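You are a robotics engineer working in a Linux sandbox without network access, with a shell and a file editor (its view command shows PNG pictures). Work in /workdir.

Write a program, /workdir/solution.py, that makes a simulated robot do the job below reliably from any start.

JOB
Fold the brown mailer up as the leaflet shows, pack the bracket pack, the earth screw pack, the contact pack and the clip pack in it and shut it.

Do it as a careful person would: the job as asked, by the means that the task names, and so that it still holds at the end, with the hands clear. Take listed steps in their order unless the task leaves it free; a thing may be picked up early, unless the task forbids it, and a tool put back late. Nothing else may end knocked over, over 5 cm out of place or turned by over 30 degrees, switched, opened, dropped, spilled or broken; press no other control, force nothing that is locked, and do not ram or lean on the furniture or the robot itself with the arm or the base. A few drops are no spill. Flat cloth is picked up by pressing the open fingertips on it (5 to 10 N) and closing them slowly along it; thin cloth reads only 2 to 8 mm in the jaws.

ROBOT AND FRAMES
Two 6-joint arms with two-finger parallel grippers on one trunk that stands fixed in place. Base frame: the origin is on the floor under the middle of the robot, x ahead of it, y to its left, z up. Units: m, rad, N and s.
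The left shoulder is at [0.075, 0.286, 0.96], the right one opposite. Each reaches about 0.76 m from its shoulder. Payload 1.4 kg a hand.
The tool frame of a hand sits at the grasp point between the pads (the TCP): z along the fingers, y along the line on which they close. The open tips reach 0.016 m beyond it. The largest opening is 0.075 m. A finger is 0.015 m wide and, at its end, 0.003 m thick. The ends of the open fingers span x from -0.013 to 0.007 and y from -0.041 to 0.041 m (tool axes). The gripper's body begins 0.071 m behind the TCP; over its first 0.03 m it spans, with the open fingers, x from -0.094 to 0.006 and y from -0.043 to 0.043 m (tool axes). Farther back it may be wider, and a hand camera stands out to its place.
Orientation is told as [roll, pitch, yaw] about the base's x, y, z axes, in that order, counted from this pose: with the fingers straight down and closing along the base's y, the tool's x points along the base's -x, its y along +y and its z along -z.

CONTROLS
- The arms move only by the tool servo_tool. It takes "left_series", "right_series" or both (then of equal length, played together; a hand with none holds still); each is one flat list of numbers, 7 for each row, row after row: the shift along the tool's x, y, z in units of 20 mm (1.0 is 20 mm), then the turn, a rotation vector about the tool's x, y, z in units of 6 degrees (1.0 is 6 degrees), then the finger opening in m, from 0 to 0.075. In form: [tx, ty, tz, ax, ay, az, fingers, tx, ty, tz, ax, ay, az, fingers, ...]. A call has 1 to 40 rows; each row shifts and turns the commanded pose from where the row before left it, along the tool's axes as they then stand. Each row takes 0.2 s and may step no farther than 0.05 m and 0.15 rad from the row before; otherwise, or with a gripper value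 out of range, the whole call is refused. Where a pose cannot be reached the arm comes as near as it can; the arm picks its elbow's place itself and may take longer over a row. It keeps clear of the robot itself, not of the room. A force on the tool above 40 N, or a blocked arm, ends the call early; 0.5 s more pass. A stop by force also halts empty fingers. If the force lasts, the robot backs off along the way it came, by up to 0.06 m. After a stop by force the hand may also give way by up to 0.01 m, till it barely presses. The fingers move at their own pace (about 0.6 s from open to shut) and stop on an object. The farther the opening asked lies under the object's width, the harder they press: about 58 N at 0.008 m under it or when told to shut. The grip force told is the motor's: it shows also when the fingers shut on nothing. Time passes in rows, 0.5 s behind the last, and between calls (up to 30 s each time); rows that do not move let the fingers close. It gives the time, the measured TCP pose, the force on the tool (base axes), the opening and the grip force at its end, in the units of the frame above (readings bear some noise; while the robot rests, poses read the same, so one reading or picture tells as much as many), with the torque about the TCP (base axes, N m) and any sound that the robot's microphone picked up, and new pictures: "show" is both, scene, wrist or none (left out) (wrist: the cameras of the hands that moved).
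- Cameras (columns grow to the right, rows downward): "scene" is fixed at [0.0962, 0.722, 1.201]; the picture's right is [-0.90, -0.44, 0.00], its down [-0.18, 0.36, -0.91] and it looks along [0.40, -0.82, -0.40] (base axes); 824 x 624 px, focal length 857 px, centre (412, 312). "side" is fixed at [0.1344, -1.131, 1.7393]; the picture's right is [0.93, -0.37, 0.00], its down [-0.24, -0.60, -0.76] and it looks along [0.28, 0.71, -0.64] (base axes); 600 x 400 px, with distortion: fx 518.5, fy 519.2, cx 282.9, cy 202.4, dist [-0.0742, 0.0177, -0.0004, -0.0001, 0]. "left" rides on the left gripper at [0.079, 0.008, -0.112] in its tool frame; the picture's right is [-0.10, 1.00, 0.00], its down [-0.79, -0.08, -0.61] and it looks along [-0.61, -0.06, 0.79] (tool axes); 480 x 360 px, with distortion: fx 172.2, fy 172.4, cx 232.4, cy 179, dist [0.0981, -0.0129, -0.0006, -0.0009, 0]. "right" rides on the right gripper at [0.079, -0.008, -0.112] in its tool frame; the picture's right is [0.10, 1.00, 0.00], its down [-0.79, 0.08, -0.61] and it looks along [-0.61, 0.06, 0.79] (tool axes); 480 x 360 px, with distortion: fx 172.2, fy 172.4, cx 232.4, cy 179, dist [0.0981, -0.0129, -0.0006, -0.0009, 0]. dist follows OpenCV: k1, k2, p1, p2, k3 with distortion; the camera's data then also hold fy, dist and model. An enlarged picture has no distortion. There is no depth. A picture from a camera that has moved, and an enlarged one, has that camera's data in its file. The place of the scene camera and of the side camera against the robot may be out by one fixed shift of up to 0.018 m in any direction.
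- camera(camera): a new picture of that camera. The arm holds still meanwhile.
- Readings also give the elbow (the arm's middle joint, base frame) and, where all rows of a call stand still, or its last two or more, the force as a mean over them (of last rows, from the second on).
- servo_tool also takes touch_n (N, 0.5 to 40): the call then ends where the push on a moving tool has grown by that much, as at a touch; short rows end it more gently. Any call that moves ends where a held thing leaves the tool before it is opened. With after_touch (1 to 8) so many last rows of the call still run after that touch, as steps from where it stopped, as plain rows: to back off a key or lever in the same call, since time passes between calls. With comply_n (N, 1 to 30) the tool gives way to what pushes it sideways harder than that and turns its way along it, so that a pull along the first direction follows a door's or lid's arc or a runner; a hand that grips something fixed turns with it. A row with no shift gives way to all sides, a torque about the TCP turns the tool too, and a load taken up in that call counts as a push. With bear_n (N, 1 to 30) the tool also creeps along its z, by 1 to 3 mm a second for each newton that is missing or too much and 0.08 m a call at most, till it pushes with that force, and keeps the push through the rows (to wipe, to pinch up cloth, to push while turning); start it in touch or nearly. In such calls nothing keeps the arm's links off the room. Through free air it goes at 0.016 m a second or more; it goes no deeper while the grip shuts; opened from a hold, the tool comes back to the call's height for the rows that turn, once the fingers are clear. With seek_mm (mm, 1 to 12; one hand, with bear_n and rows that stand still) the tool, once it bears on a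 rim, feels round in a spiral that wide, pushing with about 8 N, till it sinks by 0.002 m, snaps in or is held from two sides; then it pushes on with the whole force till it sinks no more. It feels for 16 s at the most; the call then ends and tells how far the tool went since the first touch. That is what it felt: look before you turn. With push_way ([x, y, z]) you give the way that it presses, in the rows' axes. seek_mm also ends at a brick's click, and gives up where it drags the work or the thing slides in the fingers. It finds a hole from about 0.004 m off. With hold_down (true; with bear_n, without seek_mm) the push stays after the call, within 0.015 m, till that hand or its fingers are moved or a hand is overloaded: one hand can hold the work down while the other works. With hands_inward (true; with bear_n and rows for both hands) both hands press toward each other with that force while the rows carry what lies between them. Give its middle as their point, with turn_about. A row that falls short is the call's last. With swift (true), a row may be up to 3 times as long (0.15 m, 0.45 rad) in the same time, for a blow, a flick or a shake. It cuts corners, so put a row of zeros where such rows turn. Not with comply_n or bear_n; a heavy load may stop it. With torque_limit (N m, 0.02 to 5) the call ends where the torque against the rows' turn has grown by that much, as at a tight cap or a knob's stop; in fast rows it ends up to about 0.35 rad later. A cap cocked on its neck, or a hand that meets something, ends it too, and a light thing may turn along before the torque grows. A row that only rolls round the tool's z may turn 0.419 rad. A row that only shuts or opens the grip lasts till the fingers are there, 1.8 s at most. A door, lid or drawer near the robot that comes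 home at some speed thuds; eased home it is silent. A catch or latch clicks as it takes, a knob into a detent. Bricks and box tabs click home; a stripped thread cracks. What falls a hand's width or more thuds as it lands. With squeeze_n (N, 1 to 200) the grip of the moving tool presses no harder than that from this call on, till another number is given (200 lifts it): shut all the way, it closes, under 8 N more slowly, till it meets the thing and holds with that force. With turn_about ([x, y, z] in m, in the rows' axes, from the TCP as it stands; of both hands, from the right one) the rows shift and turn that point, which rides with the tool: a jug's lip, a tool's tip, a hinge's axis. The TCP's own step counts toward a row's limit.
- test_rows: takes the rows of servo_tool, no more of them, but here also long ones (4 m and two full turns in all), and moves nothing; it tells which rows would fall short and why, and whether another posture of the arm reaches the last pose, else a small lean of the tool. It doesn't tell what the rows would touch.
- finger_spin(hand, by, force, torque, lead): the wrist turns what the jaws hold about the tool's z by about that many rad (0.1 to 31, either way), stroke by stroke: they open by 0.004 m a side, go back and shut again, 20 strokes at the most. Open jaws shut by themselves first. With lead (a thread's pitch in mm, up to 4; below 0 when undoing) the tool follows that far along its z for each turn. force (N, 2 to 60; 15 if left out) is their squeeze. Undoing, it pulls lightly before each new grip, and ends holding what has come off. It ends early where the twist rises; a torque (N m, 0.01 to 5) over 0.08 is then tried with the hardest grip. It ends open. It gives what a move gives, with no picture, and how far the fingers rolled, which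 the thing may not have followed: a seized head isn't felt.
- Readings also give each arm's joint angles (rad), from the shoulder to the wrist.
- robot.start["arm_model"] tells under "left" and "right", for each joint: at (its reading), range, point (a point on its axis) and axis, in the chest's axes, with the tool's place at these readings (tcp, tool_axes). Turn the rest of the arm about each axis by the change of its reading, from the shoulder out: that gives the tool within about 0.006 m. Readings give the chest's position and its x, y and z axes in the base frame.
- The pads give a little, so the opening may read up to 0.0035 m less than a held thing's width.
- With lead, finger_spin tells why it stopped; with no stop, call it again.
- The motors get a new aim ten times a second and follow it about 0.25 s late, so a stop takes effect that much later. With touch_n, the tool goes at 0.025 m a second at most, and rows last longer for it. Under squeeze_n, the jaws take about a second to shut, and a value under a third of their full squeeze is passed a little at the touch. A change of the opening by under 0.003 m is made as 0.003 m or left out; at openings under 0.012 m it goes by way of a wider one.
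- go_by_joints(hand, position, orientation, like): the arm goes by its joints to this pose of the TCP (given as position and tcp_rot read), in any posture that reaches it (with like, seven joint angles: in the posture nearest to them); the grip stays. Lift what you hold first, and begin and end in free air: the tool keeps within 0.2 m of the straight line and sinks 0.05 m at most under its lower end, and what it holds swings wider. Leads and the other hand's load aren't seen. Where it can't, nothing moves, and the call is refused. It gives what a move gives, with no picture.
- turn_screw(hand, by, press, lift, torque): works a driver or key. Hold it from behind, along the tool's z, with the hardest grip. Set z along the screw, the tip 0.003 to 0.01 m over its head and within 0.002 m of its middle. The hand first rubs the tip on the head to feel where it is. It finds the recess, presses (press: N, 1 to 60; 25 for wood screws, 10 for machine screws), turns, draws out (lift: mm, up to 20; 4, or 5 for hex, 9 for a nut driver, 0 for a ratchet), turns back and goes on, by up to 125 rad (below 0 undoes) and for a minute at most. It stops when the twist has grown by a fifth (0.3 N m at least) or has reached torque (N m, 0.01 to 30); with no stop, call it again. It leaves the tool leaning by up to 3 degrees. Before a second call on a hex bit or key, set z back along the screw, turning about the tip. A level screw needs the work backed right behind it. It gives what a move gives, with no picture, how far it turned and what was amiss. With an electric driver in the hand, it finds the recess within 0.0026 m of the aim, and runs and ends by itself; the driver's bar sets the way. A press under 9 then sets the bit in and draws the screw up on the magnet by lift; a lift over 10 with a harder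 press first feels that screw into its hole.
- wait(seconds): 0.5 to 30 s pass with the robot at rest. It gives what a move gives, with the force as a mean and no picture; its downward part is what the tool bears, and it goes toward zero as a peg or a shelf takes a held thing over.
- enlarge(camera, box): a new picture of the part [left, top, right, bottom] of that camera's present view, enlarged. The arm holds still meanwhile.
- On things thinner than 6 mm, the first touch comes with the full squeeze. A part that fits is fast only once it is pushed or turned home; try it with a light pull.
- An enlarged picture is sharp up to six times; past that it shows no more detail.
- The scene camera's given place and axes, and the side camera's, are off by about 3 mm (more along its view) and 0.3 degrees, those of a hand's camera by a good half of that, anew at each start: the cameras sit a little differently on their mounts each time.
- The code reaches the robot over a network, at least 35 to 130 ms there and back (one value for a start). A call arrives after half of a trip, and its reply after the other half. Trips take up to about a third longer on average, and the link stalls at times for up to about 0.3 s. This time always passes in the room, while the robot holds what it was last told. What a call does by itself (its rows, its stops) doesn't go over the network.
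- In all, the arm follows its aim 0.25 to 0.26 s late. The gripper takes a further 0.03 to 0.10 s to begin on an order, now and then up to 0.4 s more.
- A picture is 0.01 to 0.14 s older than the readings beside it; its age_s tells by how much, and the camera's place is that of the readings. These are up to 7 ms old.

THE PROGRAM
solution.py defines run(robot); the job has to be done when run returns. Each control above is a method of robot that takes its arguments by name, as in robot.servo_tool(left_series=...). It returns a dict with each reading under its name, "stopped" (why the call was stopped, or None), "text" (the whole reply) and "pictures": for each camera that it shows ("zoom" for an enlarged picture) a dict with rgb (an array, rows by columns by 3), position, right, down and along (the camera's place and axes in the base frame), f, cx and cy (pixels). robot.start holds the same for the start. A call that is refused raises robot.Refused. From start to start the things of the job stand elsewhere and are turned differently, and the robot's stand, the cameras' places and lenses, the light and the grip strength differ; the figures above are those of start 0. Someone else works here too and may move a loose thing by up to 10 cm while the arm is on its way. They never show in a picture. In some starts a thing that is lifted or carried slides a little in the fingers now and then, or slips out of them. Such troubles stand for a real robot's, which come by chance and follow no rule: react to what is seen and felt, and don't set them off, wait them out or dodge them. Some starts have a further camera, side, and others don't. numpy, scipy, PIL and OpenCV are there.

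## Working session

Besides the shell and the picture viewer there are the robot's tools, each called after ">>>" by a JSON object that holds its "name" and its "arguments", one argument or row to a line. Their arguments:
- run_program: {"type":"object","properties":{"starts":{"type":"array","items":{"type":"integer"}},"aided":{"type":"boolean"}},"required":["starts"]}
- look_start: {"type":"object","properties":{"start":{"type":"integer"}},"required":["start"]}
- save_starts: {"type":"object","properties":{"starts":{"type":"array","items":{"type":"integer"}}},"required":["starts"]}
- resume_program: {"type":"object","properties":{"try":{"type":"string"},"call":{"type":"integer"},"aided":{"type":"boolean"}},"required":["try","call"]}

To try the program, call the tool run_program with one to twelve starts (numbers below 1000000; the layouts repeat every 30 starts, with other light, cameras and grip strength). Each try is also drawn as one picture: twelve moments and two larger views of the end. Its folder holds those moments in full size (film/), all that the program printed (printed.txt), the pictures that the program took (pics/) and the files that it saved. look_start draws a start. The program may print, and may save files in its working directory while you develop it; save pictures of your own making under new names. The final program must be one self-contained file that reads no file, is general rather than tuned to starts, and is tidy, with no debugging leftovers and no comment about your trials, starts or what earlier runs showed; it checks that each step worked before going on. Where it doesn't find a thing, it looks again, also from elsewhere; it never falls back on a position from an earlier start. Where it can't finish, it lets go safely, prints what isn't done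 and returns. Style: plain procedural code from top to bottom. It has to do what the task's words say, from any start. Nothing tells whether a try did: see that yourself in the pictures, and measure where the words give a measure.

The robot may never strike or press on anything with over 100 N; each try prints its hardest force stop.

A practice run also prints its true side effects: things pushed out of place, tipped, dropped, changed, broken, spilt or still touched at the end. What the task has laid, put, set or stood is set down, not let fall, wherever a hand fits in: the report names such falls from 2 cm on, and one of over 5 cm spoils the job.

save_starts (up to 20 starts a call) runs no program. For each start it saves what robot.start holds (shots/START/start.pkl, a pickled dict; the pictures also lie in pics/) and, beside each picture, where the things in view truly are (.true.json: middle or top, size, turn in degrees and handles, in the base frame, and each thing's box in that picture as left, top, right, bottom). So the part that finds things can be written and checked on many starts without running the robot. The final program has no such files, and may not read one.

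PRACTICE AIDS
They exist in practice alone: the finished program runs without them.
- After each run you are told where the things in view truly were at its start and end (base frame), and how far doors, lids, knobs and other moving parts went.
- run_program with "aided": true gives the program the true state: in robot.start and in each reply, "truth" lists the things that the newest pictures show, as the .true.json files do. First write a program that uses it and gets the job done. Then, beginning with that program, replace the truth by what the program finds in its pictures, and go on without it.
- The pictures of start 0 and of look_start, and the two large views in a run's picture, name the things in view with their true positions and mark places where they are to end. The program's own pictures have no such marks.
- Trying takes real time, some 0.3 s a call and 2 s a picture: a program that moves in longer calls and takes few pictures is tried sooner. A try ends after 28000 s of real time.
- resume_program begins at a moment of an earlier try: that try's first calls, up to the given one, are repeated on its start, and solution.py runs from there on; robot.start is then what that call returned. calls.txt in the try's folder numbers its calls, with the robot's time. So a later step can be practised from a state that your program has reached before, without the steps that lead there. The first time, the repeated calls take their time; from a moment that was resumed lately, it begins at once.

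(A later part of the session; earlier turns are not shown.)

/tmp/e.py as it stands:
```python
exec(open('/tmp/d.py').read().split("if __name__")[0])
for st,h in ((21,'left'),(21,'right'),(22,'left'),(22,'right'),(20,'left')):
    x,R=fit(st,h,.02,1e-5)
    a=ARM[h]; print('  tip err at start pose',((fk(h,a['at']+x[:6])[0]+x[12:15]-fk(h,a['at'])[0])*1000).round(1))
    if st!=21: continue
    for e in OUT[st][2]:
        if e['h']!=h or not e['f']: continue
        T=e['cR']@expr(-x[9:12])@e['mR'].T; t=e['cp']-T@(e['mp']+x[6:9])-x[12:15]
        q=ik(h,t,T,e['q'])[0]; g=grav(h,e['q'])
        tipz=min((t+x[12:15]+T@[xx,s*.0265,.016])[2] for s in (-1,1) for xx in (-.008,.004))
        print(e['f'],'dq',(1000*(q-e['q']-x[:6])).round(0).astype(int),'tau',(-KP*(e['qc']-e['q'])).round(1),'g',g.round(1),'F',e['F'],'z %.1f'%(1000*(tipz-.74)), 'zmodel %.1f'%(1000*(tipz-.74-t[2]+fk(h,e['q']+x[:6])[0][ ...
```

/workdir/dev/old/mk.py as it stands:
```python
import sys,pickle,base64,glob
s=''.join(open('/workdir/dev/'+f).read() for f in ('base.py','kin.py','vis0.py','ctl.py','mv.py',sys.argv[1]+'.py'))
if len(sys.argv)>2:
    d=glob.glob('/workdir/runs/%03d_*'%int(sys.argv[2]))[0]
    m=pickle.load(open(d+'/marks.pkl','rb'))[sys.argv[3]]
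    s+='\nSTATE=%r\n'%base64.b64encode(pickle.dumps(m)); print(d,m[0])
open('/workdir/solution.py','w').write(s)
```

```bash
cd /workdir; cat src/c_move.py src/d_fold.py
```

```text
# ---------------------------------------------------------------- moving
# A waypoint is (position, rotation, opening, push). The push is a force (N, base axes) at a fingertip,
# followed by that tip's place across the tool; it is made by aiming the soft joints beyond the pose.

NO_PUSH = np.zeros(4)


def between(a, b, n):
    turn = logr(a[1].T @ b[1])
    return [(a[0] + (b[0] - a[0]) * i / n, a[1] @ expr(turn * i / n)) for i in range(1, n + 1)]


def steps_between(a, b, step, turn):
    return int(np.ceil(max(np.linalg.norm(b[0] - a[0]) / step, np.linalg.norm(logr(a[1].T @ b[1])) / turn, 1)))


def send(commands, **options):
    """Plays each hand's list of commanded (position, rotation, opening). Tells whether it ran to its end."""
    rows, poses = {h: [] for h in commands}, {h: [ARM[h]['cmd']] for h in commands}
    for i in range(max(map(len, commands.values()))):
        goal = {h: c[min(i, len(c) - 1)] for h, c in commands.items()}
        n = max(steps_between(poses[h][-1], goal[h], 0.048, 0.145) for h in commands)
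        for h in commands:
            for p, R in between(poses[h][-1], goal[h], n):
                p0, R0 = poses[h][-1]
                rows[h].append([*((p - p0) @ R0 / 0.02), *(logr(R0.T @ R) / np.radians(6)), goal[h][2]])
                poses[h].append((p, R))
    for i in range(0, len(rows[h]), 40):
        reply = call('servo_tool', **{h + '_series': np.ravel(rows[h][i:i + 40]).tolist() for h in commands}, **options)
        if reply['stopped'] or 'out of reach' in reply['text'] or 'short by' in reply['text']:
            G['stop'] = reply['text']
            for h in HANDS if reply['stopped'] else commands:
                ARM[h].update(cmd=read(h), sure=False)
            for h in commands:
                ARM[h].update(q=motor(h), way=np.zeros(6), load=np.zeros(6), push=NO_PUSH)
            return False
        for h in commands:
            ARM[h]['cmd'] = poses[h][i:i + 41][-1]
    return True


def command(h):
    """The pose to ask for, so that the arm gets to its aim against its friction and pushes as wanted."""
    a = ARM[h]
    _, R, J, _ = fk(h, a['q'], True)
    force = a['push'][:3]
    torque = J.T @ np.r_[force, np.cross(R @ (-0.002, a['push'][3], 0.016), force)]
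    return (*fk(h, a['q'] + a['lag'] * a['way'] + a['bias'] + a['load'] + torque / STIFFNESS), a['w'])


def plan(h, waypoints, step, turn, unload=False):
    a = ARM[h]
    path, last = [], (*aim(h), a['w'], a['push'])
    for b in waypoints:
        n = max(steps_between(last, b, step, turn), int(np.ceil(np.linalg.norm(b[3] - last[3]) / 4)))
        path += [(p, R, b[2], last[3] + (b[3] - last[3]) * (i + 1) / n) for i, (p, R) in enumerate(between(last, b, n))]
        last = b
    commands, load = [], a['load']
    for i, (p, R, w, push) in enumerate(path):
        q, short = motor_for(h, p, R, a['q'])
        G['short'] = max(G.get('short', 0), short)
        a.update(way=np.clip(a['way'] + (q - a['q']) / 0.003, -1, 1), q=q, w=w, push=push)
        if unload:
            a['load'] = load * (1 - (i + 1) / len(path))
        commands.append(command(h))
    return commands


def go(h, *waypoints, step=0.03, turn=0.13, unload=False, still=0, **options):
    commands = plan(h, waypoints, step, turn, unload)
    return send({h: commands + commands[-1:] * still}, **options)


def go_both(waypoints, step=0.03, turn=0.13, **options):
    return send({h: plan(h, w, step, turn) for h, w in waypoints.items()}, **options)


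def settle_command(h):
    """A stop resets the commanded pose; a move by the joints, in free air, makes it known again."""
    p, R = ARM[h]['cmd']
    try:
        call('go_by_joints', hand=h, position=p.tolist(), like=G['last'][h + '_joint angles'],
             orientation=Rotation.from_matrix(R @ DOWN).as_euler('xyz').tolist())
        ARM[h].update(sure=True, bias=np.zeros(6))
    except G['robot'].Refused:
        pass


def learn(h):
    """Learns from where the tool has come to rest, in free air, how far each joint trails its command."""
    a = ARM[h]
    error = np.clip(a['q'] - motor(h), -0.015, 0.015) * (np.abs(a['way']) > 0.9)
    a['bias'] = np.clip(a['bias'] + 0.3 * error, -0.015, 0.015)
    a['lag'] = np.clip(a['lag'] + 0.3 * error * a['way'], 0.3 * LAG, 1.7 * LAG)


def reach(h, *waypoints, step=0.03, tolerance=1.0):
    """Goes through free air and eases in at the last waypoint, to within tolerance (m) if it can."""
    a = ARM[h]
    if not a['sure'] and go(h, waypoints[0], step=step):
        settle_command(h)
    commands = plan(h, waypoints, step, 0.13)
    before = commands[-2] if len(commands) > 1 else a['cmd']
    ease = between(before, commands[-1], 10)
    if not send({h: commands[:-1] + [(*ease[i], a['w']) for i in (5, 8, 9, 9)]}):
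        return False
    learn(h)
    for _ in range(4):
        if np.linalg.norm(where(h)[0] - aim(h)[0]) < tolerance:
            break
        error = a['q'] - motor(h)
        a['way'] = np.where(np.abs(error) > 0.003, np.sign(error), a['way'])
        send({h: [command(h)] * 2})
        learn(h)
    return True


def follow(h, waypoints, limit=6, step=0.015, tries=1):
    """Goes from waypoint to waypoint against a load, adding up to limit newtons to keep to them."""
    a = ARM[h]
    for waypoint in waypoints:
        for _ in range(tries):
            if not go(h, waypoint, step=step):
                return False
            load = a['load'] + 0.7 * (a['q'] - motor(h))
            J = fk(h, a['q'], True)[2][:3]
            force = np.linalg.norm(np.linalg.solve(J / STIFFNESS @ J.T, J @ load))
            a['load'] = load * min(1, limit / (force + 1e-6))
            note('follow %.1f' % force, h)
            if np.linalg.norm(where(h)[0] - aim(h)[0]) < 0.004:
                break
    return True


def lean(h, roll, pitch, yaw):
    """A tool rotation told in the box frame for the left hand; the right hand's is its mirror image."""
    return box_axes() @ rx(SIDE[h] * roll) @ ry(pitch) @ rz(SIDE[h] * yaw) @ DOWN


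def pitched(h, pitch, roll, yaw):
    """Like lean, but the hand is rolled sideways first and then pitched."""
    return box_axes() @ ry(pitch) @ rx(SIDE[h] * roll) @ rz(SIDE[h] * yaw) @ DOWN


def tip(h, finger, w):
    return np.array([-0.002, SIDE[h] * finger * (w / 2 + 0.0015), 0.015])


def spot(h, xyz, turn, w=0.0, finger=0, push=(0, 0, 0)):
    """The waypoint that puts a fingertip (finger 1 or -1; 0 is midway) at xyz, mirrored for the right hand."""
    mirror = np.array([1, SIDE[h], 1])
    R = turn if np.ndim(turn) == 2 else lean(h, *turn)
    t = tip(h, finger, w)
    corner = 0.004 * abs(R[2, 0]) + 0.0015 * abs(R[2, 1])
    return to_world(mirror * xyz) + (0, 0, corner) - R @ t, R, w, np.r_[box_axes() @ (mirror * push), t[1]]


def tip_place(h, finger=0):
    p, R = where(h)
    return to_box(p + R @ tip(h, finger, G['last'][h + '_gripper_width'])) * (1, SIDE[h], 1)


def press(h, xy, turn, w=0.0, force=22, above=80):
    """Holds the card down on the table."""
    reach(h, spot(h, (*xy, above), turn, w), spot(h, (*xy, 14), turn, w), tolerance=0.003)
    go(h, spot(h, (*xy, 1), turn, w), step=0.004)
    ARM[h]['q'] = motor(h)
    go(h, (*aim(h), w, np.array([0, 0, -force, 0])))


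def let_go(h, back=0.06, up=0.0):
    (p, R), w = aim(h), ARM[h]['w']
    go(h, (p, R, w, NO_PUSH), (p + (0, 0, 0.012), R, w, NO_PUSH), (p - back * R[:, 2] + (0, 0, 0.012 + up), R, w, NO_PUSH))


def parked(h):
    return np.array([0.3, SIDE[h] * 0.36, 0.98]), DOWN, OPEN, NO_PUSH


# ---------------------------------------------------------------- folding

def opening(h):
    return min(OPEN, G['last'][h + '_gripper_width'])


def cos(deg):
    return np.cos(np.radians(deg))


def sin(deg):
    return np.sin(np.radians(deg))


def pinch_fold(h, start, crease, outward, turn, outer, most, goal, length=63.0):
    """One fingertip holds the card down inside a crease while the other finger, beyond the flap's edge, folds it over.

    The flap stands at start degrees; crease is a point on its crease and outward the way it pointed when flat. The hand
    rolls by most degrees and closes until the flap sticks or gets to goal degrees. Gives the angle that it got to."""
    gap = min(45, 70 - length * cos(start) - 1.5 * sin(start))
    first = np.interp(start, (0, 10, 40), (-3, -1, 3))
    axis = np.cross(box_axes() @ (outward[0], SIDE[h] * outward[1], 0), (0, 0, 1))

    def rolled(deg, z, w, force=0, asked=None):
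        anchor = np.subtract(crease, np.multiply(outward, gap + 1.5))
        p, R, _, push = spot(h, (*anchor, z), expr(axis * np.radians(deg)) @ lean(h, *turn), w, -outer, (0, 0, -force))
        return p, R, w if asked is None else asked, push * (1, 1, 1, 0.7 if deg < -2 else 1)

    def width(fold, deg):
        radius = length if fold - deg < 90 else gap * sin(deg) / sin(fold - deg)
        return (gap * cos(deg) + radius * cos(fold - deg) + 1.5) / 1000

    height = length * sin(start)
    reach(h, rolled(first, height + 60, OPEN), rolled(first, height + 22, OPEN))
    look(h)
    reach(h, rolled(first, height + 11, OPEN), step=0.01, tolerance=0.002)
    note('above', h, -outer)
    go(h, rolled(first, 3, OPEN), step=0.008 if height > 10 else 0.003)
    go(h, rolled(first, 3, OPEN, 16))
    note('down', h, -outer)
    flat = start < 8
    go(h, rolled(first, 3, 0.072, 20, 0.045 if flat else 0.06), still=5, squeeze_n=16 if flat else 11)
    note('squeeze', h, -outer)
    deg, least = first, max(0.006, width(goal, most))
    for _ in range(14):
        w, was = opening(h), deg
        if w < least + 0.002 or (start < 15 and w < 0.05):
            break
        deg = min(most, deg + 9)
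        ran = go(h, rolled(deg, 3, w - 0.002, 22, max(least, w - 0.008)), turn=0.05, step=0.006)
        note('%.0f' % deg, h, -outer)
        if not ran or (was == most and opening(h) > w - 0.0025):
            break
    w = opening(h)
    call('wait', seconds=3)
    folds = np.arange(deg, 175)
    got = folds[np.argmin([abs(width(fold, deg) - w) for fold in folds])] if deg > 10 and w < 0.05 else deg + 8
    go(h, rolled(deg, 3, w, 12), *[rolled(deg, 3, v, 10) for v in np.arange(w + 0.005, OPEN, 0.005)], rolled(deg, 3, OPEN, 10),
       squeeze_n=200)
    note('open', h, -outer)
    p, R, _, _ = rolled(deg * 0.6, 3, OPEN)
    go(h, rolled(deg * 0.6, 3, OPEN, 10), (p, R, OPEN, NO_PUSH), (p - 0.08 * R[:, 2], R, OPEN, NO_PUSH))
    reach(h, rolled(5, 90, OPEN))
    note('done', h, -outer)
    return got


def fold_front_wall(h='left'):
    for _ in range(10):
        start = angle('front wall')
        if start > 79:
            return True
        got = pinch_fold(h, start, (-61.5, 65), (-1, 0), (-22, 0, -90), -1, 40 if start > 40 else 44, 141)
        expect('front wall', max(start, 0.57 * (got - 9)), 12)
        for name in ('left front ear', 'right front ear'):
            expect(name, 0, 1 + 4 * (got > 125))
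        disturb(3, 1)
        look(h)
    return False


def arc(hinge, sign, deg, radius, out):
    """The x and z of a point out mm behind a flap that stands at deg on a crease across x."""
    return hinge + sign * (radius * cos(deg) + out * sin(deg)), 1.5 + radius * sin(deg) - out * cos(deg)


def on_front_wall(h, z, w, lift=0.0, deg=None):
    """The waypoint that has the standing front wall between the fingers."""
    deg, (y, roll) = deg or angle('front wall'), G['hold']
    x, z = arc(-61.5, -1, deg, z, 0)
    return spot(h, (x, y, z + lift), pitched(h, deg - 90, roll, -90), w)


def leave_front_wall(h):
    go(h, on_front_wall(h, 18, 0.03), still=2, squeeze_n=200)
    go(h, on_front_wall(h, 110, 0.03))


def take_front_wall(h, y=0.0, roll=-5):
    G['hold'] = y, roll
    reach(h, on_front_wall(h, 130, 0.04), on_front_wall(h, 80, 0.04))
    reach(h, on_front_wall(h, 18, 0.04), step=0.015, tolerance=0.002)
    go(h, on_front_wall(h, 18, 0), still=5, squeeze_n=35)
    note('grip', h)
    return 0.0005 < opening(h) < 0.008


def carry(h, x, y, yaw):
    """Slides the mailer, held by its front wall, to this place."""
    start, goal = X[BOX], np.array([x, y, np.radians(yaw)])
    path = []
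    for share in np.linspace(0, 1, 7):
        X[BOX] = start + share * (goal - start)
        path.append(on_front_wall(h, 18, 0, 2))
    go(h, *path, step=0.015)
    disturb(3, 2)


def tipped(waypoint, deg):
    """The waypoint carried along when the blank is tipped up on the ends of its right flaps."""
    p, R, w, push = waypoint
    foot, Q = to_world((56, -233, 0)), expr(box_axes() @ (0.883, 0.469, 0) * np.radians(deg))
    return foot + Q @ (p - foot), Q @ R, w, push


def fold_back_wall(h='left', tilt=32, gap=0.024):
    o = OTHER[h]

    def fork(deg, y=62, w=gap):
        roll = np.interp(deg, (5, 25, 60, 90), (-90, -80, -80, -90))
        x, z = arc(61.5, 1, deg, 195, 0)
        psi = np.interp(deg, (30, 60, 90, 120, 145), (3, -12, -38, -50, -52))
        R = box_axes() @ ry(-np.interp(deg, (0, 100, 154), (0, 100, 126))) @ rz(SIDE[h] * psi) @ rx(SIDE[h] * roll) @ DOWN
        return spot(h, (x, y, z), R, w)

    held = on_front_wall(o, 18, 0, 2)
    go(o, *[tipped(held, tilt * i / 4) for i in range(1, 5)], step=0.02)
    note('tilt', o)
    reach(h, spot(h, (230, 230, 260), (-45, -20, 0), OPEN), tipped(fork(0, 170, OPEN), tilt), tipped(fork(0, 120, OPEN), tilt))
    note('beside', h)
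    go(h, tipped(fork(0, 62, OPEN), tilt), step=0.015)
    note('in', h)
    go(h, tipped(fork(1), tilt), still=2)
    note('fork', h)
    mark('fork')
    shares = np.linspace(0.1, 1, 10)
    go_both({o: [tipped(held, tilt * (1 - s)) for s in shares], h: [tipped(fork(1 + 27 * s), tilt * (1 - s)) for s in shares]})
    note('level', h)
    leave_front_wall(o)
    note('free', h)
    turn = (-25, -20, -90)
    go(o, spot(o, (-12, -25, 100), turn), spot(o, (8, -25, 40), turn))
    go(o, spot(o, (8, -25, 14), turn), step=0.008)
    press(o, (8, -25), turn, force=16, above=14)
    note('hold', o)
    for degs in ((40, 55), (70, 82, 92)):
        go(h, *[fork(deg) for deg in degs], step=0.025)
        note(degs[-1], h)
    go(h, *[fork(deg) for deg in (80, 65, 50)], step=0.025)
    mark('half')
    let_go(o, 0.1)
    turn = (0, -15, 0)
    go(o, spot(o, (-30, 203, 130), turn, 0.048))
    note('moved', o)
    press(o, (-30, 203), turn, 0.048, above=100)
    note('hold', o)
    for degs in ((70, 90), (105, 120), (135, 146, 154)):
        go(h, *[fork(deg) for deg in degs], step=0.025)
        note(degs[-1], h)
    call('wait', seconds=5)
    go(h, *[fork(deg) for deg in range(142, 81, -12)], fork(82, 62, OPEN), step=0.025)
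    note('back', h)
    let_go(h, 0.1)
    go(h, parked(h))
    note('done', h)
    let_go(o, 0.1)


def flatten_back_wall(h, goal=157):
    """The shut fingers reach behind the back wall and press it far past upright, so that it springs back to upright."""
    start = angle('back wall')

    def at(deg, out=5.0, y=65.0, force=0.0):
        x, z = arc(61.5, 1, deg, np.interp(deg, (70, 130), (78, 58)), out)
        turn = [np.interp(deg, (75, 130), ends) for ends in ((30, 22), (-42, -18), (-25, 5))]
        return spot(h, (x, y, z), pitched(h, *turn), 0.0, 0, force * np.array([-sin(deg), 0, cos(deg)]))

    reach(h, spot(h, (110, 210, 170), (-42, 15, -25)), at(start, 35, 150), at(start, 25))
    note('behind', h)
    go(h, *[at(deg, force=np.interp(deg, (80, 130), (1, 3.5))) for deg in np.arange(start, goal - 15, 10)], step=0.012)
    note('push', h)
    follow(h, [at(goal - 8, force=4), at(goal, force=5), at(goal, force=5)], limit=5)
    call('wait', seconds=5)
    go(h, *[at(deg, 8) for deg in np.arange(goal - 8, 86, -10)], at(85, 25), at(85, 35, 150), step=0.015, unload=True)
    go(h, spot(h, (110, 210, 170), (-42, 15, -25)))
    note('done', h)


def raise_back_wall(h, goal=94):
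    """The shut fingers reach behind the lid's wing and push the back wall upright."""
    start, lid = angle('back wall'), angle('lid')

    def at(deg, out, y=122.0):
        x, z = arc(61.5, 1, deg + 0.55 * lid, 138, out)
        return spot(h, (x, y, z), box_axes() @ rz(20 * SIDE[h]) @ rx(-58 * SIDE[h]) @ DOWN)

    reach(h, spot(h, (60, 230, 170), (-40, -10, 0)), at(start, 45, 190))
    go(h, at(start, 45), *[at(deg, 14) for deg in np.linspace(start, goal, 5)], step=0.02)
    note('push', h)
    go(h, at(78, 14), at(78, 35), at(78, 35, 190), spot(h, (60, 230, 170), (-40, -10, 0)), step=0.02)
    note('done', h)


def sweep_ear(h, end, goal):
    """The shut fingers push an ear round its crease to goal degrees, while the other hand holds the mailer."""
    s = 1 if end == 'back' else -1
    wall, start = angle(end + ' wall'), angle(f'{h} {end} ear')

    def at(deg, out=6.0, up=0.0, force=0.0):
        fold = wall - (np.interp(deg, (0, 60, 150), (0, 0, 10)) if s > 0 else 0) * force / 0.8
        inward, side = np.array([-s * sin(fold), 0, cos(fold)]), np.array([0, 1.0, 0])
        x, z = arc(61.5 * s, s, fold, 24 if s > 0 else 32, 0)
        normal = sin(deg) * side - cos(deg) * inward
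        point = (x, 100, z + up) + 40 * (cos(deg) * side + sin(deg) * inward) + out * normal
        if s > 0:
            R = pitched(h, np.interp(deg, (0, 50, 120), (-10, -28, -40)), np.interp(deg, (45, 120), (-48, -20)), 35)
        else:
            R = pitched(h, np.interp(deg, (60, 150), (-20, -8)), -15, 0)
        return spot(h, point, R, 0.0, 0, -force * normal)

    first = at(start, 22, 6)
    way = box_axes() @ ((0.008, SIDE[h] * 0.045, 0.012) if s > 0 and start < 45 else (0, 0, 0.07))
    reach(h, (first[0] + way + (0, 0, 0.08), *first[1:]), (first[0] + way, *first[1:]), first)
    note('behind', h)
    degs = np.r_[np.arange(start, goal - 25, 12), goal - 20]
    for part in np.array_split(degs, 3):
        go(h, *[at(deg, force=0.8) for deg in part], step=0.012)
        note('%.0f' % part[-1], h)
    follow(h, [at(goal - 8, force=0.8), at(goal, force=0.8), at(goal, force=0.8)], limit=2)
    call('wait', seconds=3)
    go(h, *[at(deg, 10) for deg in np.arange(goal - 15, 70, -15)], at(75, 25), at(75, 25, 40), step=0.015, unload=True)
    note('done', h)
    let_go(h, 0.06)


def rolled_about(h, waypoint, y, deg):
    """The waypoint carried along when hand h's side of the mailer is raised by deg about the line at y."""
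    p, R, w, push = waypoint
    foot, Q = to_world((0, SIDE[h] * y, 0)), expr(box_axes()[:, 0] * np.radians(SIDE[h] * deg))
    return foot + Q @ (p - foot), Q @ R, w, push


def roll_side(h, first, x=-12):
    o = OTHER[h]

    def finger(y, z, roll, w=0.0, push=(0, 0, 0)):
        return spot(h, (x, y, z), pitched(h, np.interp(roll, (-50, -20), (-18, -30)), roll, 0), w, -1, push)

    def outer(deg):
        force = 1.2 * np.array([0, -sin(deg), cos(deg)])
        off = np.interp(deg, (20, 45), (12, 4))
        radius = np.interp(deg, (45, 80), (108, 100))
        return finger(103.2 + radius * cos(deg) + off * sin(deg), 1.5 + radius * sin(deg) - off * cos(deg), -50, np.interp(deg, (60, 90), (0, 0.06)), force)

    def inner(deg):
        radius = np.interp(deg, (90, 130, 180, 181, 225, 260), (34, 35, 42, 35.5, 41, 46))
        y, z = (103.2 if deg <= 180 else 96.5) + radius * cos(deg) + 3 * sin(deg), 64.6 + radius * sin(deg) - 3 * cos(deg)
        low = np.interp(deg, (90, 135, 180, 225, 260), (55, 50, 42, 24, 16))
        wide = np.interp(deg, (90, 135, 225, 260), (142, 116, 116, 112)) - y
        force = np.interp(deg, (90, 110, 240), (1.2, 3.2, 2.5)) * np.array([0, -sin(deg), cos(deg)])
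        drag = np.interp(deg, (120, 150, 220, 250), (0, 1, 1, 0)) * 1.5 * np.array([0, cos(deg), sin(deg)])
        return finger(y, z, -np.degrees(np.arctan2(z - low, wide)), min(OPEN, np.hypot(z - low, wide) / 1000 - 0.003), force + drag)

    held = on_front_wall(o, 18, 0)
    pivot, tilt = (-236, 8) if first else (-105, 12)
    go(o, rolled_about(h, on_front_wall(o, 18, 0, 2), pivot, tilt), step=0.015)
    note('tilt', o)
    reach(h, finger(290, 120, -50), finger(275, 25, -50))
    go(h, finger(208, 18, -50), step=0.015)
    note('under', h)
    go_both({h: [outer(20), outer(28)], o: [held, (*held[:3], np.array([0, 0, -12, 0]))]}, step=0.012)
    note('level', h)
    for degs in ((40, 52, 64), (76, 88)):
        go(h, *[outer(deg) for deg in degs], step=0.015)
        note(degs[-1], h, -1)
        if degs[0] == 40:
            go(o, (*on_front_wall(o, 18, 0, deg=87)[:3], np.array([0, 0, -12, 0])))
    for degs in ((100, 112, 124), (136, 148, 160), (170, 180), (192, 204, 215), (226, 237), (248,)):
        go(h, *[inner(deg) for deg in degs], step=0.008, squeeze_n=20)
        note(degs[-1], h, -1)


def latch_side(h, x=-12):
    """Pinches the rolled wall upright and strokes it down until its two tabs click into the base."""
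    def astride(y, z, roll, w, down=0):
        return spot(h, (x, y, z), pitched(h, -30, roll, 0), w, 0, (0, 0, -down))

    G['clicks'] = 0
    go(h, astride(93, 16, 0, 0.028), astride(95, 22, 5, 0.024), step=0.006)
    for _ in range(3):
        go(h, astride(96, 24, 5, 0.018), squeeze_n=60)
        go(h, astride(99.8, 24, 0, 0), still=3)
        note('pinch', h)
        go(h, astride(99.8, 24, 0, 0), still=3, squeeze_n=7)
        go(h, astride(99.8, 20, 0, 0, 8), astride(99.8, 15, 0, 0, 12), step=0.002)
        note('stroke', h)
        go(h, astride(99.8, 14, 0, 0.013, 4), astride(99.8, 11, 0, 0.013, 2), step=0.002, squeeze_n=60)
        note('ease', h)
        if G['clicks'] >= 2:
            break
        go(h, astride(96, 14, 0, 0.02))
    go(h, astride(99.8, 18, 0, 0.03), still=2, squeeze_n=200)
    go(h, astride(99.8, 90, 0, 0.03))
    note('open', h)
    return G['clicks'] >= 2
```

```bash
cd /workdir; cat src/e_pack.py src/f_lid.py dev/dbg.py dev/mk.py; for e in 13 17 22 23 25 27 29 31 30; do echo "## e$e"; cat dev/e$e.py; done
```

```text
# ---------------------------------------------------------------- the packs
# For each pack: the hand that takes it, its size (mm) and its place in the mailer (x, y, yaw).

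PACKS = {'bracket pack': ('left', (110, 40, 24), (30, 0, -90)),
         'earth screw pack': ('left', (55, 40, 18), (-19, 49, 0)),
         'contact pack': ('right', (58, 36, 20), (-19, -1, 0)),
         'clip pack': ('right', (52, 38, 18), (-19, -50, 0))}
PLACE = {}
GRIP_DEPTH = 11


def at_pack(name, place, pitch, roll, w, lift=0.0, back=0.0):
    """The waypoint that has a pack between the fingertips; its place is x, y and the way that the hand faces."""
    h, size, _ = PACKS[name]
    R = rz(place[2]) @ rx(roll) @ ry(pitch) @ DOWN
    low = TABLE + (size[2] - GRIP_DEPTH + lift + 0.25 * size[1] * abs(sin(roll)) + 3 * abs(sin(pitch))) / 1000
    return np.array([place[0], place[1], low]) - R @ (-0.003, 0, 0.014 + back / 1000), R, w, NO_PUSH


def margin(h, waypoints):
    """How far (rad) the joints stay from their ends on the way through these waypoints; below 0 if out of reach."""
    low, high = ARM[h]['range'].T
    q, least = ARM[h]['home'], 1.0
    for p, R, _, _ in waypoints:
        q, short = motor_for(h, p, R, q)
        least = min(least, (np.minimum(q - low, high - q) - (0, 0, 0.3, 0, 0, 0)).min() if short < 0.001 else -short)
    return least


def choose_grip(name, pitches, rolls):
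    """The easiest way to face, pitch and roll the hand for this pack, or None."""
    h, (x, y, yaw) = PACKS[name][0], PLACE[name]
    grips = [(yaw + half, pitch, roll) for half in (0, 180) for pitch in pitches for roll in rolls]
    scores = [min(0.3, margin(h, [at_pack(name, (x, y, face), pitch, roll, OPEN, 0, back) for back in (70, 0)]))
              - 0.004 * abs(roll) - 0.001 * abs(pitch - pitches[0]) for face, pitch, roll in grips]
    return grips[np.argmax(scores)] if max(scores) > 0.02 else None


def holds_pack(name):
    h, size, _ = PACKS[name]
    return abs(1000 * opening(h) - size[1]) < 7


def take_pack(name, face, pitch, roll):
    h, size, _ = PACKS[name]
    w, place = (size[1] + 22) / 1000, (*PLACE[name][:2], face)
    reach(h, at_pack(name, place, pitch, roll, w, 40, 70), at_pack(name, place, pitch, roll, w, 0, 45))
    reach(h, at_pack(name, place, pitch, roll, w), step=0.012, tolerance=0.002)
    note('at', h)
    go(h, at_pack(name, place, pitch, roll, 0), still=6, squeeze_n=12)
    go(h, at_pack(name, place, pitch, roll, 0, 15), at_pack(name, place, pitch, roll, 0, 35), step=0.012)
    note('lifted', h)
    return holds_pack(name)


def release_pack(name, place, pitch, roll, lift):
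    h, size, _ = PACKS[name]
    w = (size[1] + 5) / 1000
    reach(h, at_pack(name, place, pitch, roll, 0, lift + 28 * (not roll), 28 * bool(roll)), step=0.015, tolerance=0.002)
    go(h, at_pack(name, place, pitch, roll, 0, lift + 4), at_pack(name, place, pitch, roll, 0, lift - 2), step=0.006)
    note('down', h)
    go(h, at_pack(name, place, pitch, roll, w, lift - 1), still=3)
    go(h, at_pack(name, place, pitch, roll, w, lift, 25), at_pack(name, place, pitch, roll, w, lift + 40, 70), step=0.015)
    note('free', h)


def pack_in(name):
    h, size, (x, y, yaw) = PACKS[name]
    long = size[0] > 100
    grip = choose_grip(name, (0, -12) if long else (-22,), (0,))
    print(name, grip)
    if not take_pack(name, *grip):
        return False
    pitch, roll = grip[1], 25 * long

    def at(y, x=x):
        return *to_world((x, y, 0))[:2], np.degrees(X[2]) + yaw

    go(h, at_pack(name, at(SIDE[h] * 250, -15), pitch, roll, 0, 40), at_pack(name, at(SIDE[h] * 195, -15), pitch, roll, 0, 80), step=0.025)
    note('beside', h)
    reach(h, at_pack(name, at(y, min(x, -5)), pitch, roll, 0, 80), step=0.025)
    note('over', h)
    release_pack(name, at(y), pitch, roll, 3 + 4 * long)
    go(h, at_pack(name, at(SIDE[h] * 200), pitch, roll, OPEN, 60, 70))
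    note('away', h)


# ---------------------------------------------------------------- the lid

def on_panel(h, name, point, folds):
    """A point of the flat blank (z up from the card's middle) in the box frame, mirrored for the right hand."""
    x, mirror = X.copy(), np.array([1, SIDE[h], 1])
    for crease, deg in folds.items():
        x[CREASE[crease]] = np.radians(deg)
    R, t = frames(x)[name]
    return mirror * to_box(R @ (mirror * point) / 1000 + t)


def against(h, name, xy, folds, R, gap=0.0, force=0.0):
    """The waypoint that has the shut fingertips gap mm off a panel's outer face, pushing on it with force."""
    point, below = (on_panel(h, name, (*xy, z), folds) for z in (-1.5, -2.5))
    normal = below - point
    n = (box_axes() @ (normal * (1, SIDE[h], 1))) @ R
    clear = max(-n @ (x, y, z) for x, z in ((6, 0), (-3, 0), (-6, -3)) for y in (-3, 3))
    p = to_world((point + (clear + gap) * normal) * (1, SIDE[h], 1)) - R @ tip(h, 0, 0)
    return p, R, 0.0, np.r_[-force * R @ n, 0]


def on_side_wall(h, z, w, down=0):
    return spot(h, (-20, 100.2, z), pitched(h, -33, 0, 0), w, 0, (0, 0, -down))


def take_side_wall(h):
    reach(h, on_side_wall(h, 130, 0.035), on_side_wall(h, 80, 0.035))
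    reach(h, on_side_wall(h, 32, 0.035), step=0.015, tolerance=0.002)
    go(h, on_side_wall(h, 32, 0), still=4, squeeze_n=50)
    note('grip', h)
    return 0.005 < opening(h) < 0.014


def leave_side_wall(h):
    go(h, on_side_wall(h, 32, 0))
    go(h, on_side_wall(h, 32, 0.03), still=2, squeeze_n=200)
    go(h, on_side_wall(h, 120, 0.03))


def crease_tuck(h):
    """Takes the tuck flap by its side edge and twists it forward."""
    start = angle('lid')

    def at(lid, deg, w, y=62.0):
        R = box_axes() @ ry(-angle('back wall') - lid - deg) @ rz(-18 * SIDE[h]) @ rx(-90 * SIDE[h]) @ DOWN
        return spot(h, on_panel(h, 'tuck flap', (276, y, 0), {'lid': lid, 'tuck flap': deg}), R, w)

    reach(h, spot(h, (0, 220, 230), (-50, -10, 0), 0.05), at(start, 0, 0.05, 150), at(start, 0, 0.05, 120))
    go(h, at(start, 0, 0.05), step=0.015)
    go(h, at(start, 0, 0), still=4, squeeze_n=25)
    note('pinch', h)
    held = opening(h) > 0.0005
    for lid, deg in ((-10, 25), (-24, 55), (-36, 85), (-44, 112)):
        go(h, at(lid, deg, 0), step=0.015, turn=0.1)
        note(deg, h)
    go(h, at(-28, 85, 0), at(-15, 60, 0), step=0.015, turn=0.1)
    go(h, at(-15, 58, 0.035), still=2, squeeze_n=200)
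    go(h, at(-15, 58, 0.035, 150), at(-5, 15, 0.035, 190), spot(h, (40, 220, 220), (-50, -10, -20), 0.035))
    note('done', h)
    return held


def fold_wing(h, goal=166):
    """The front finger swings a wing round its crease, while the jaws close and pinch it towards the lid."""
    name = h + ' lid wing'
    start = angle(name)

    def at(deg, gap=0.0, force=0.0):
        folds = {name: deg, 'lid': angle('lid') + 2.5 * force * cos(deg)}
        point, below = (on_panel(h, name, (193, 133, z), folds) for z in (-1.5, -2.5))
        normal = below - point
        R = rz(SIDE[h] * np.interp(deg, (0, 130), (16, 4))) @ pitched(h, -angle('lid'), -75, -90)
        w = np.interp(deg, (85, 140, 180), (OPEN, 0.034, 0.002))
        return spot(h, point + (gap - 1.2 * force + np.interp(deg, (20, 70), (4, 1.5))) * normal, R, w, -1, -force * normal)

    side = box_axes()[:, 1] * SIDE[h]
    first = at(start, 12)
    reach(h, spot(h, (40, 230, 180), (-45, -10, -60), OPEN), (first[0] + 0.03 * side, *first[1:]), first)
    note('behind', h, -1)
    for part in np.array_split(np.arange(start, goal, 6), 4):
        go(h, *[at(deg, 0, np.interp(deg, (135, 150), (2.2, 0))) for deg in part], step=0.012, squeeze_n=15)
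        note('%.0f' % part[-1], h, -1)
    go(h, at(goal), still=12)
    note('pinch', h, -1)
    go(h, *[at(deg, 2) for deg in np.arange(goal - 5, 125, -5)])
    note('open', h, -1)
    go(h, *[at(deg, 2) for deg in np.arange(125, 86, -5)])
    note('open', h, -1)
    go(h, (aim(h)[0] + 0.06 * side, first[1], OPEN, NO_PUSH))
    note('done', h, -1)
    go(h, spot(h, (40, 230, 180), (-45, -10, -60), OPEN))


def press_side_wall(h, force=18):
    """Holds the mailer down by the top of a side wall, leaning away from the lid's path."""
    def at(z, down=0):
        return spot(h, (-5, 103, z), pitched(h, -18, -42, 0), 0.009, 0, (0, 0, -down))

    reach(h, at(130), at(78), tolerance=0.002)
    go(h, at(63), step=0.004)
    go(h, at(63, force))
    note('pressed', h)


def shut_lid(h):
    """One finger brings the lid down while the other bends the tuck flap in behind the front wall."""
    def on_lid(lid, theta, w, push=(0, 0, 0), gap=0.0, y=55.0, radius=79):
        slant = np.interp(theta, (15, 50, 85), (-5, 8, 32))
        R = box_axes() @ rx(SIDE[h] * np.interp(theta, (15, 85), (14, 0))) @ ry(-theta) @ rz(-SIDE[h] * slant) @ rx(-90 * SIDE[h]) @ DOWN
        point = to_world(on_panel(h, 'lid', (124.6 + radius, y, -1.5 - gap), {'lid': lid}) * (1, SIDE[h], 1))
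        return point - R @ (0.004, SIDE[h] * w / 2, 0.014), R, w, np.r_[box_axes() @ push, 0]

    def astride(lid, tuck, force=2.3, **more):
        bend = 2.5 * np.clip((tuck - start) / 50, 0, 1)
        push = -force * np.array([cos(lid), 0, sin(lid)]) - bend * np.array([cos(lid + tuck), 0, sin(lid + tuck)])
        return on_lid(lid, lid + tuck / 2, min(OPEN, 0.082 * cos(tuck / 2) + 0.003 * sin(tuck / 2)), push, **more)

    lid, start = angle('lid'), angle('tuck flap')
    reach(h, spot(h, (40, 230, 200), (-50, -10, 0), OPEN), astride(lid, start, 0, gap=18, y=130))
    go(h, astride(lid, start, 0, gap=18), step=0.015)
    go(h, *[astride(deg, start) for deg in np.linspace(lid, 38, 6)], step=0.012)
    note('lowered', h)
    steps = (39, 70), (40, 88), (42, 104), (45, 115), (52, 115), (58, 115), (63, 114), (68, 113)
    follow(h, [astride(*step) for step in steps], limit=10, step=0.008, tries=3)
    note('in', h)
    go(h, on_lid(70, 112, 0.056, (-1, 0, -4)), on_lid(72, 98, 0.068, (-1, 0, -5)), still=1, step=0.008, unload=True)
    note('open', h)
    go(h, on_lid(80, 85, 0.068, (-1, 0, -6)), on_lid(90, 80, 0.068, (0, 0, -6)), step=0.008)
    note('down', h)
    go(h, on_lid(90, 80, 0.068, (0, 0, -13)), still=3)
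    note('press', h)
    go(h, on_lid(90, 80, 0.068, gap=10), on_lid(90, 80, 0.068, gap=70, y=130))
    note('free', h)
# dev helpers (not in the final program)
import pickle, os, copy
np.set_printoptions(precision=4, suppress=True, linewidth=170)
def overlay(view, x=None, scale=2):
    x = X if x is None else x
    im = np.clip(view['rgb'][..., ::-1] * 200, 0, 255).astype(np.uint8); im[view['hidden'], 0] = 160
    im = cv2.resize(im, None, fx=scale, fy=scale, interpolation=cv2.INTER_CUBIC)
    uv, d = edge_pixels(view, x, EDGE_PANEL, EDGE_POINT)
    for u in uv[d > .03]: cv2.circle(im, tuple(int(v) for v in np.clip((u + .5) * scale, -99, 9999)), 1, (0, 0, 255), -1)
    for u in find_edges(view, x, 3)[3]: cv2.circle(im, tuple(int(v) for v in (u + .5) * scale), 1, (0, 255, 0), -1)
    return im
def sheet(ims, cols, path='/tmp/l.png', width=None):
    ims = list(ims); ims += [ims[0] * 0] * (-len(ims) % cols)
    im = np.vstack([np.hstack(ims[i:i + cols]) for i in range(0, len(ims), cols)])
    if width: im = cv2.resize(im, None, fx=width / im.shape[1], fy=width / im.shape[1], interpolation=cv2.INTER_AREA)
    cv2.imwrite(path, im)
def truth(r=None):
    return {t['name'].replace('brown mailer ', ''): t for t in (r or G['last']).get('truth', [])}
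def true_box(r=None):
    m = truth(r)['brown mailer']
    return np.array([*m['centre'][:2], np.radians((m['yaw'] + 270) % 360 - 180)])
def short_name(n):
    return ''.join(w[:1] if i < len(n.split()) - 1 else w[:2] for i, w in enumerate(n.split()))
def ang(r=None):
    T = {n: t for n, t in truth(r).items() if not G.get('hide') or not any(k in n for k in G['hide'])}; m = T.get('brown mailer', {})
    return ' '.join(short_name(n) + '=%.0f' % t['now'] for n, t in sorted(T.items()) if 'now' in t and abs(t['now']) > G.get('min', 1.5)) + (' | %.0f %.0f %.0f a%.0f t%.0f' % (*(np.array(m['centre']) * 1000 - [0, 0, 741]), m['yaw'] + 90, m['tilt']) if m else '')
def note(tag, h=None, finger=0):
    if h is None: print(tag, ang()); return
    print(tag, h[0], tip_place(h, finger).round(1), 'e', ((where(h)[0] - aim(h)[0]) @ box_axes() * 1000).round().astype(int), 'w%.1f' % (1000 * G['last'][h + '_gripper_width']), ang(), extra())
    if 'sim' in G: G['sim'].snap(tag)
    elif G.get('film'): call('camera', camera=G['film'])
def extra():
    s = ''
    if G.get('short', 0) > 1e-3: s += ' SHORT %.0f' % (G['short'] * 1000)
    if G.get('stop'): s += ' STOP ' + ' '.join(l for l in G['stop'].split('\n') if not l.startswith(('left', 'right', 't:', 'chest', 'truth', 'stops so')))[:130]
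    if G.get('sound'): s += ' SOUND ' + G['sound']
    if G.get('tight'): s += ' TIGHT ' + ' '.join('%s%d:%.2f' % (*k, v) for k, v in sorted(G.pop('tight').items()))
    G['short'] = 0; G['stop'] = G['sound'] = None
    return s + (' :: ' + G['sim'].news() if 'sim' in G else '')
_call = call
def call(name, **k):
    r = _call(name, **k); G['n'] = G.get('n', 0) + 1
    for l in r['text'].split('\n'):
        if 'sound' in l.lower() or 'click' in l.lower() or 'thud' in l.lower(): G['sound'] = (G.get('sound') or '') + l[:120]
    for t in r.get('truth', []): G.setdefault('T', {})[t['name'].replace('brown mailer ', '')] = t
    return r
_command = command
def command(h):
    q = ARM[h]['q']; lo, hi = ARM[h]['range'].T
    for j, m in enumerate(np.minimum(q - lo, hi - q)):
        if m < (.6 if j == 2 else .16): G.setdefault('tight', {})[h[0], j + 1] = min(m, G.get('tight', {}).get((h[0], j + 1), 9))
    return _command(h)
_look = look
def look(h, *a, **k):
    if 'sim' in G:
        X[:3] = true_box()
        for n, t in truth().items():
            if n in CREASE: X[CREASE[n]] = np.radians(t['now'])
        return True
    p0 = to_box(where(h)[0]); before = copy.deepcopy((X, G['cov'], ARM))
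    ok = _look(h, *a, **k); T = truth()
    G.setdefault('shots', []).append((h, before, {k: v for k, v in G['last'].items() if k != 'arm_model'}, G['n']))
    print(' look#%d' % (len(G['shots']) - 1), h[0], ok, '%.2f' % G['share'], 'moved', (to_box(where(h)[0]) - p0).round(1), ' '.join('%s=%.0f/%s' % (short_name(n), angle(n), '%.0f' % T[n]['now'] if n in T else '?') for n in CREASE if abs(angle(n)) > 2 or abs(T.get(n, {}).get('now', 0)) > 2))
    return ok
SKIP = ('robot', 'last', 'marks', 'sim', 'shots')
def mark(name):
    if 'sim' in G: return
    G.setdefault('marks', {})[name] = copy.deepcopy((G['n'], X, ARM, {k: v for k, v in G.items() if k not in SKIP}))
    pickle.dump(G['marks'], open('marks.pkl', 'wb')); print('MARK', name, G['n'])
def restore(robot):
    import base64
    n, x, arm, g = pickle.loads(base64.b64decode(STATE))
    G.update(g, robot=robot, last=dict(robot.start)); ARM.update(arm); X[:] = x
    for a in ARM.values(): a.setdefault('lag', LAG); a.setdefault('sure', False); a.setdefault('home', a['at'])
def dump():
    if 'sim' not in G: pickle.dump(G.get('shots', []), open('shots.pkl', 'wb'))
def now(name): return G['T'][name]['now']
def aided_setup(robot):
    begin(robot); X[:3] = true_box(robot.start); G['n'] = 0
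    go_both({h: [parked(h)] for h in HANDS})
    for h in ('right', 'left'):
        for xyz, turn in (((-20, 60, 130), (0, -10, -30)), ((0, 150, 100), (-25, 0, 0)), ((-40, 30, 90), (-10, 15, -80)), ((100, 60, 100), (0, -35, -10))):
            reach(h, spot(h, xyz, turn, OPEN)); look(h)
        go(h, parked(h))
def peek(h, xyz=(-50, 170, 130), turn=(-15, -10, -30), cheat=()):
    reach(h, spot(h, xyz, turn, OPEN))
    for n in cheat:
        if 'sim' not in G and n in G['T']: expect(n, now(n), 2)
    return look(h)
_settle = settle_command
def settle_command(h):
    if 'sim' in G: ARM[h]['sure'] = True; return
    p = where(h)[0]; _settle(h); print(' resync', h[0], ARM[h]['sure'], ((where(h)[0] - p) * 1000).round())

def true_packs():
    for n in PACKS:
        t = G.get('T', {}).get(n) or truth().get(n)
        if t: PLACE[n] = (*t['centre'][:2], t['yaw'])
def packs_in_box():
    for n in PACKS:
        t = G.get('T', {}).get(n)
        if t: print('  ', n, to_box(np.array(t['centre'])).round(), 'yaw %.0f' % (t['yaw'] - np.degrees(X[2])), t.get('tilt'))
import sys,pickle,base64,glob
s=''.join(open(f).read() for f in sorted(glob.glob('/workdir/src/[a-y]_*.py'))+['/workdir/dev/dbg.py','/workdir/dev/'+sys.argv[1]+'.py'])
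if len(sys.argv)>2:
    d=(glob.glob('/workdir/runs/%03d_*'%int(sys.argv[2])) if sys.argv[2].isdigit() else glob.glob('/workdir/runs/'+sys.argv[2]))[0]
    m=pickle.load(open(d+'/marks.pkl','rb'))[sys.argv[3]]
    s+='\nSTATE=%r\n'%base64.b64encode(pickle.dumps(m)); print(d,m[0])
open('/workdir/solution.py','w').write(s)
## e13
def run(robot):
    aided_setup(robot); mark('cal'); G['min']=0.9
    h='left'
    for i in range(6):
        pinch_fold(h,'front wall',(-61.5,65),(-1,0),(-22,0,-90),-1,40 if angle('front wall')>40 else 44)
        expect('front wall',now('front wall'),3); disturb(3,1); look(h); mark('f%d'%i); dump()
## e17
def run(robot):
    restore(robot); G['min']=1.5
    carry('right',.40,-.02,22)
    fold_back_wall()
    expect('back wall',80,6); expect('lid',0,3); disturb(5,2)
    for h in HANDS:
        reach(h,spot(h,(-60,200,150),(-25,-25,-30),OPEN)); look(h)
    mark('back'); dump()
## e22
def run(robot):
    restore(robot); G['min']=1.5
    go('left', parked('left'))
    press('right',(-30,203),(0,-15,0),.048,above=100); peek('left')
    flatten_back_wall('left',160); let_go('right',.1); expect('back wall',86,5); expect('lid',5,4); disturb(2,1); peek('left'); go('left', parked('left'))
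    mark('flat')
    for h in HANDS:
        o=OTHER[h]
        take_front_wall(o,45,-25)
        if h=='left': carry(o,.415,0,0)
        disturb(3,1.5); expect('back wall',84,4); peek(h)
        sweep_ear(h,'back',152); disturb(2,1); expect('back wall',72,6); peek(h,cheat=[h+' back ear'])
        sweep_ear(h,'front',138); disturb(2,1); peek(h,cheat=[h+' front ear'])
        raise_back_wall(h); expect('back wall',85,4); disturb(2,1); peek(h)
        if h=='left': leave_front_wall(o); disturb(2,1); peek(o); peek(h)
    mark('ears'); dump()
    G['film']='scene'
    roll_side(h,True)
    G['film']=None
    call('wait',seconds=2); note('side'); print(G['last']['text'][-600:])
    mark('side_'+h); dump()
## e23
def run(robot):
    restore(robot); G['min']=1.5
    for h in HANDS: expect(h+' back ear',-15,3); expect(h+' front ear',-4,2)
    for h in HANDS:
        o=OTHER[h]
        take_front_wall(o,45,-25)
        if h=='left': carry(o,.415,0,0)
        disturb(3,1.5); expect('back wall',86,4); peek(h)
        sweep_ear(h,'back',155); disturb(2,1); expect('back wall',75,6); peek(h,cheat=[h+' back ear'])
        sweep_ear(h,'front',135); disturb(2,1); peek(h,cheat=[h+' front ear'])
        raise_back_wall(h); expect('back wall',88,4); disturb(2,1); peek(h)
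        if h=='left': leave_front_wall(o); disturb(2,1); peek(o); peek(h)
    mark('ears'); dump()
    G['film']='scene'
    roll_side(h,True)
    G['film']=None
    call('wait',seconds=2); note('side')
    mark('side_'+h); dump()
## e25
def latched(h):
    for n,a in (('outer wall',90),('wall top',80),('inner wall',100),('front ear',90),('back ear',90)): expect(h+' '+n,a,1)
    expect('back wall',89,2); expect('front wall',88,2); disturb(3,1.5)
def run(robot):
    restore(robot); G['min']=1.5
    o,h='right','left'
    roll_side(h,False); mark('rolled'); print(latch_side(h)); go(o,on_front_wall(o,18,0)); latched(h); peek(h)
    leave_front_wall(o); disturb(2,1); peek(o); peek(h); note('left')
    mark('sides'); dump()
## e27
def run(robot):
    if 'sim' not in G: restore(robot)
    G['min']=1.5; G['hide']=('wall',' ear')
    h,o='left','right'
    go(h,parked(h))
    take_side_wall(o); go(o,on_side_wall(o,32,0,12)); disturb(2,1); peek(h); crease_tuck(h)
    expect('lid',-12,6); expect('tuck flap',55,10); disturb(3,1); peek(h,(-50,190,200),(-30,-35,-20)); mark('tuck')
    fold_wing(h,162); expect('left lid wing',88,8); expect('lid',-8,6); disturb(3,1); peek(h,(-50,190,200),(-30,-35,-20)); mark('wing')
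    dump()
## e29
def run(robot):
    if 'sim' not in G: restore(robot); leave_side_wall('right')
    G['min']=1.5; G['hide']=('wall',' ear')
    go_both({h:[parked(h)] for h in HANDS})
    for n in PACKS:
        h=PACKS[n][0]
        if n.startswith(('br','co')): disturb(2,1); peek(h,(-70,190,170),(-20,-30,-20))
        true_packs()
        pack_in(n); packs_in_box(); disturb(2,1); peek(h,(-70,190,170),(-20,-30,-20))
        if n.startswith(('ea','cl')): go(h,parked(h))
    mark('packed')
    dump()
## e31
def run(robot):
    if 'sim' not in G: restore(robot)
    G['min']=1.5; G['hide']=('wall',' ear')
    P=((-70,190,170),(-20,-30,-20))
    for h in HANDS:
        o=OTHER[h]
        take_side_wall(o); go(o,on_side_wall(o,32,0,12)); disturb(2,1); peek(h,*P)
        fold_wing(h); expect(h+' lid wing',98,4); expect('lid',-12,4); disturb(3,1); peek(h,*P); leave_side_wall(o); go(o,parked(o))
    mark('wings')
    h,o='right','left'
    press_side_wall(o); disturb(2,1); peek(h,*P)

    shut_lid(h); let_go(o,.08); call('wait',seconds=20); disturb(2,1); expect('lid',88,10); expect('tuck flap',92,5); peek(h,*P); note('end')
    mark('shut')
    dump()
## e30
def run(robot):
    if 'sim' not in G: restore(robot)
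    G['min']=1.5; G['hide']=('wall',' ear','wing')
    h,o='right','left'
    press_side_wall(o); disturb(2,1); peek(h,(-70,190,170),(-20,-30,-20))
    shut_lid(h); let_go(o,.08); call('wait',seconds=20); disturb(2,1); expect('lid',88,10); expect('tuck flap',92,5); peek(h,(-70,190,170),(-20,-30,-20)); note('end')
    mark('shut')
    dump()
```

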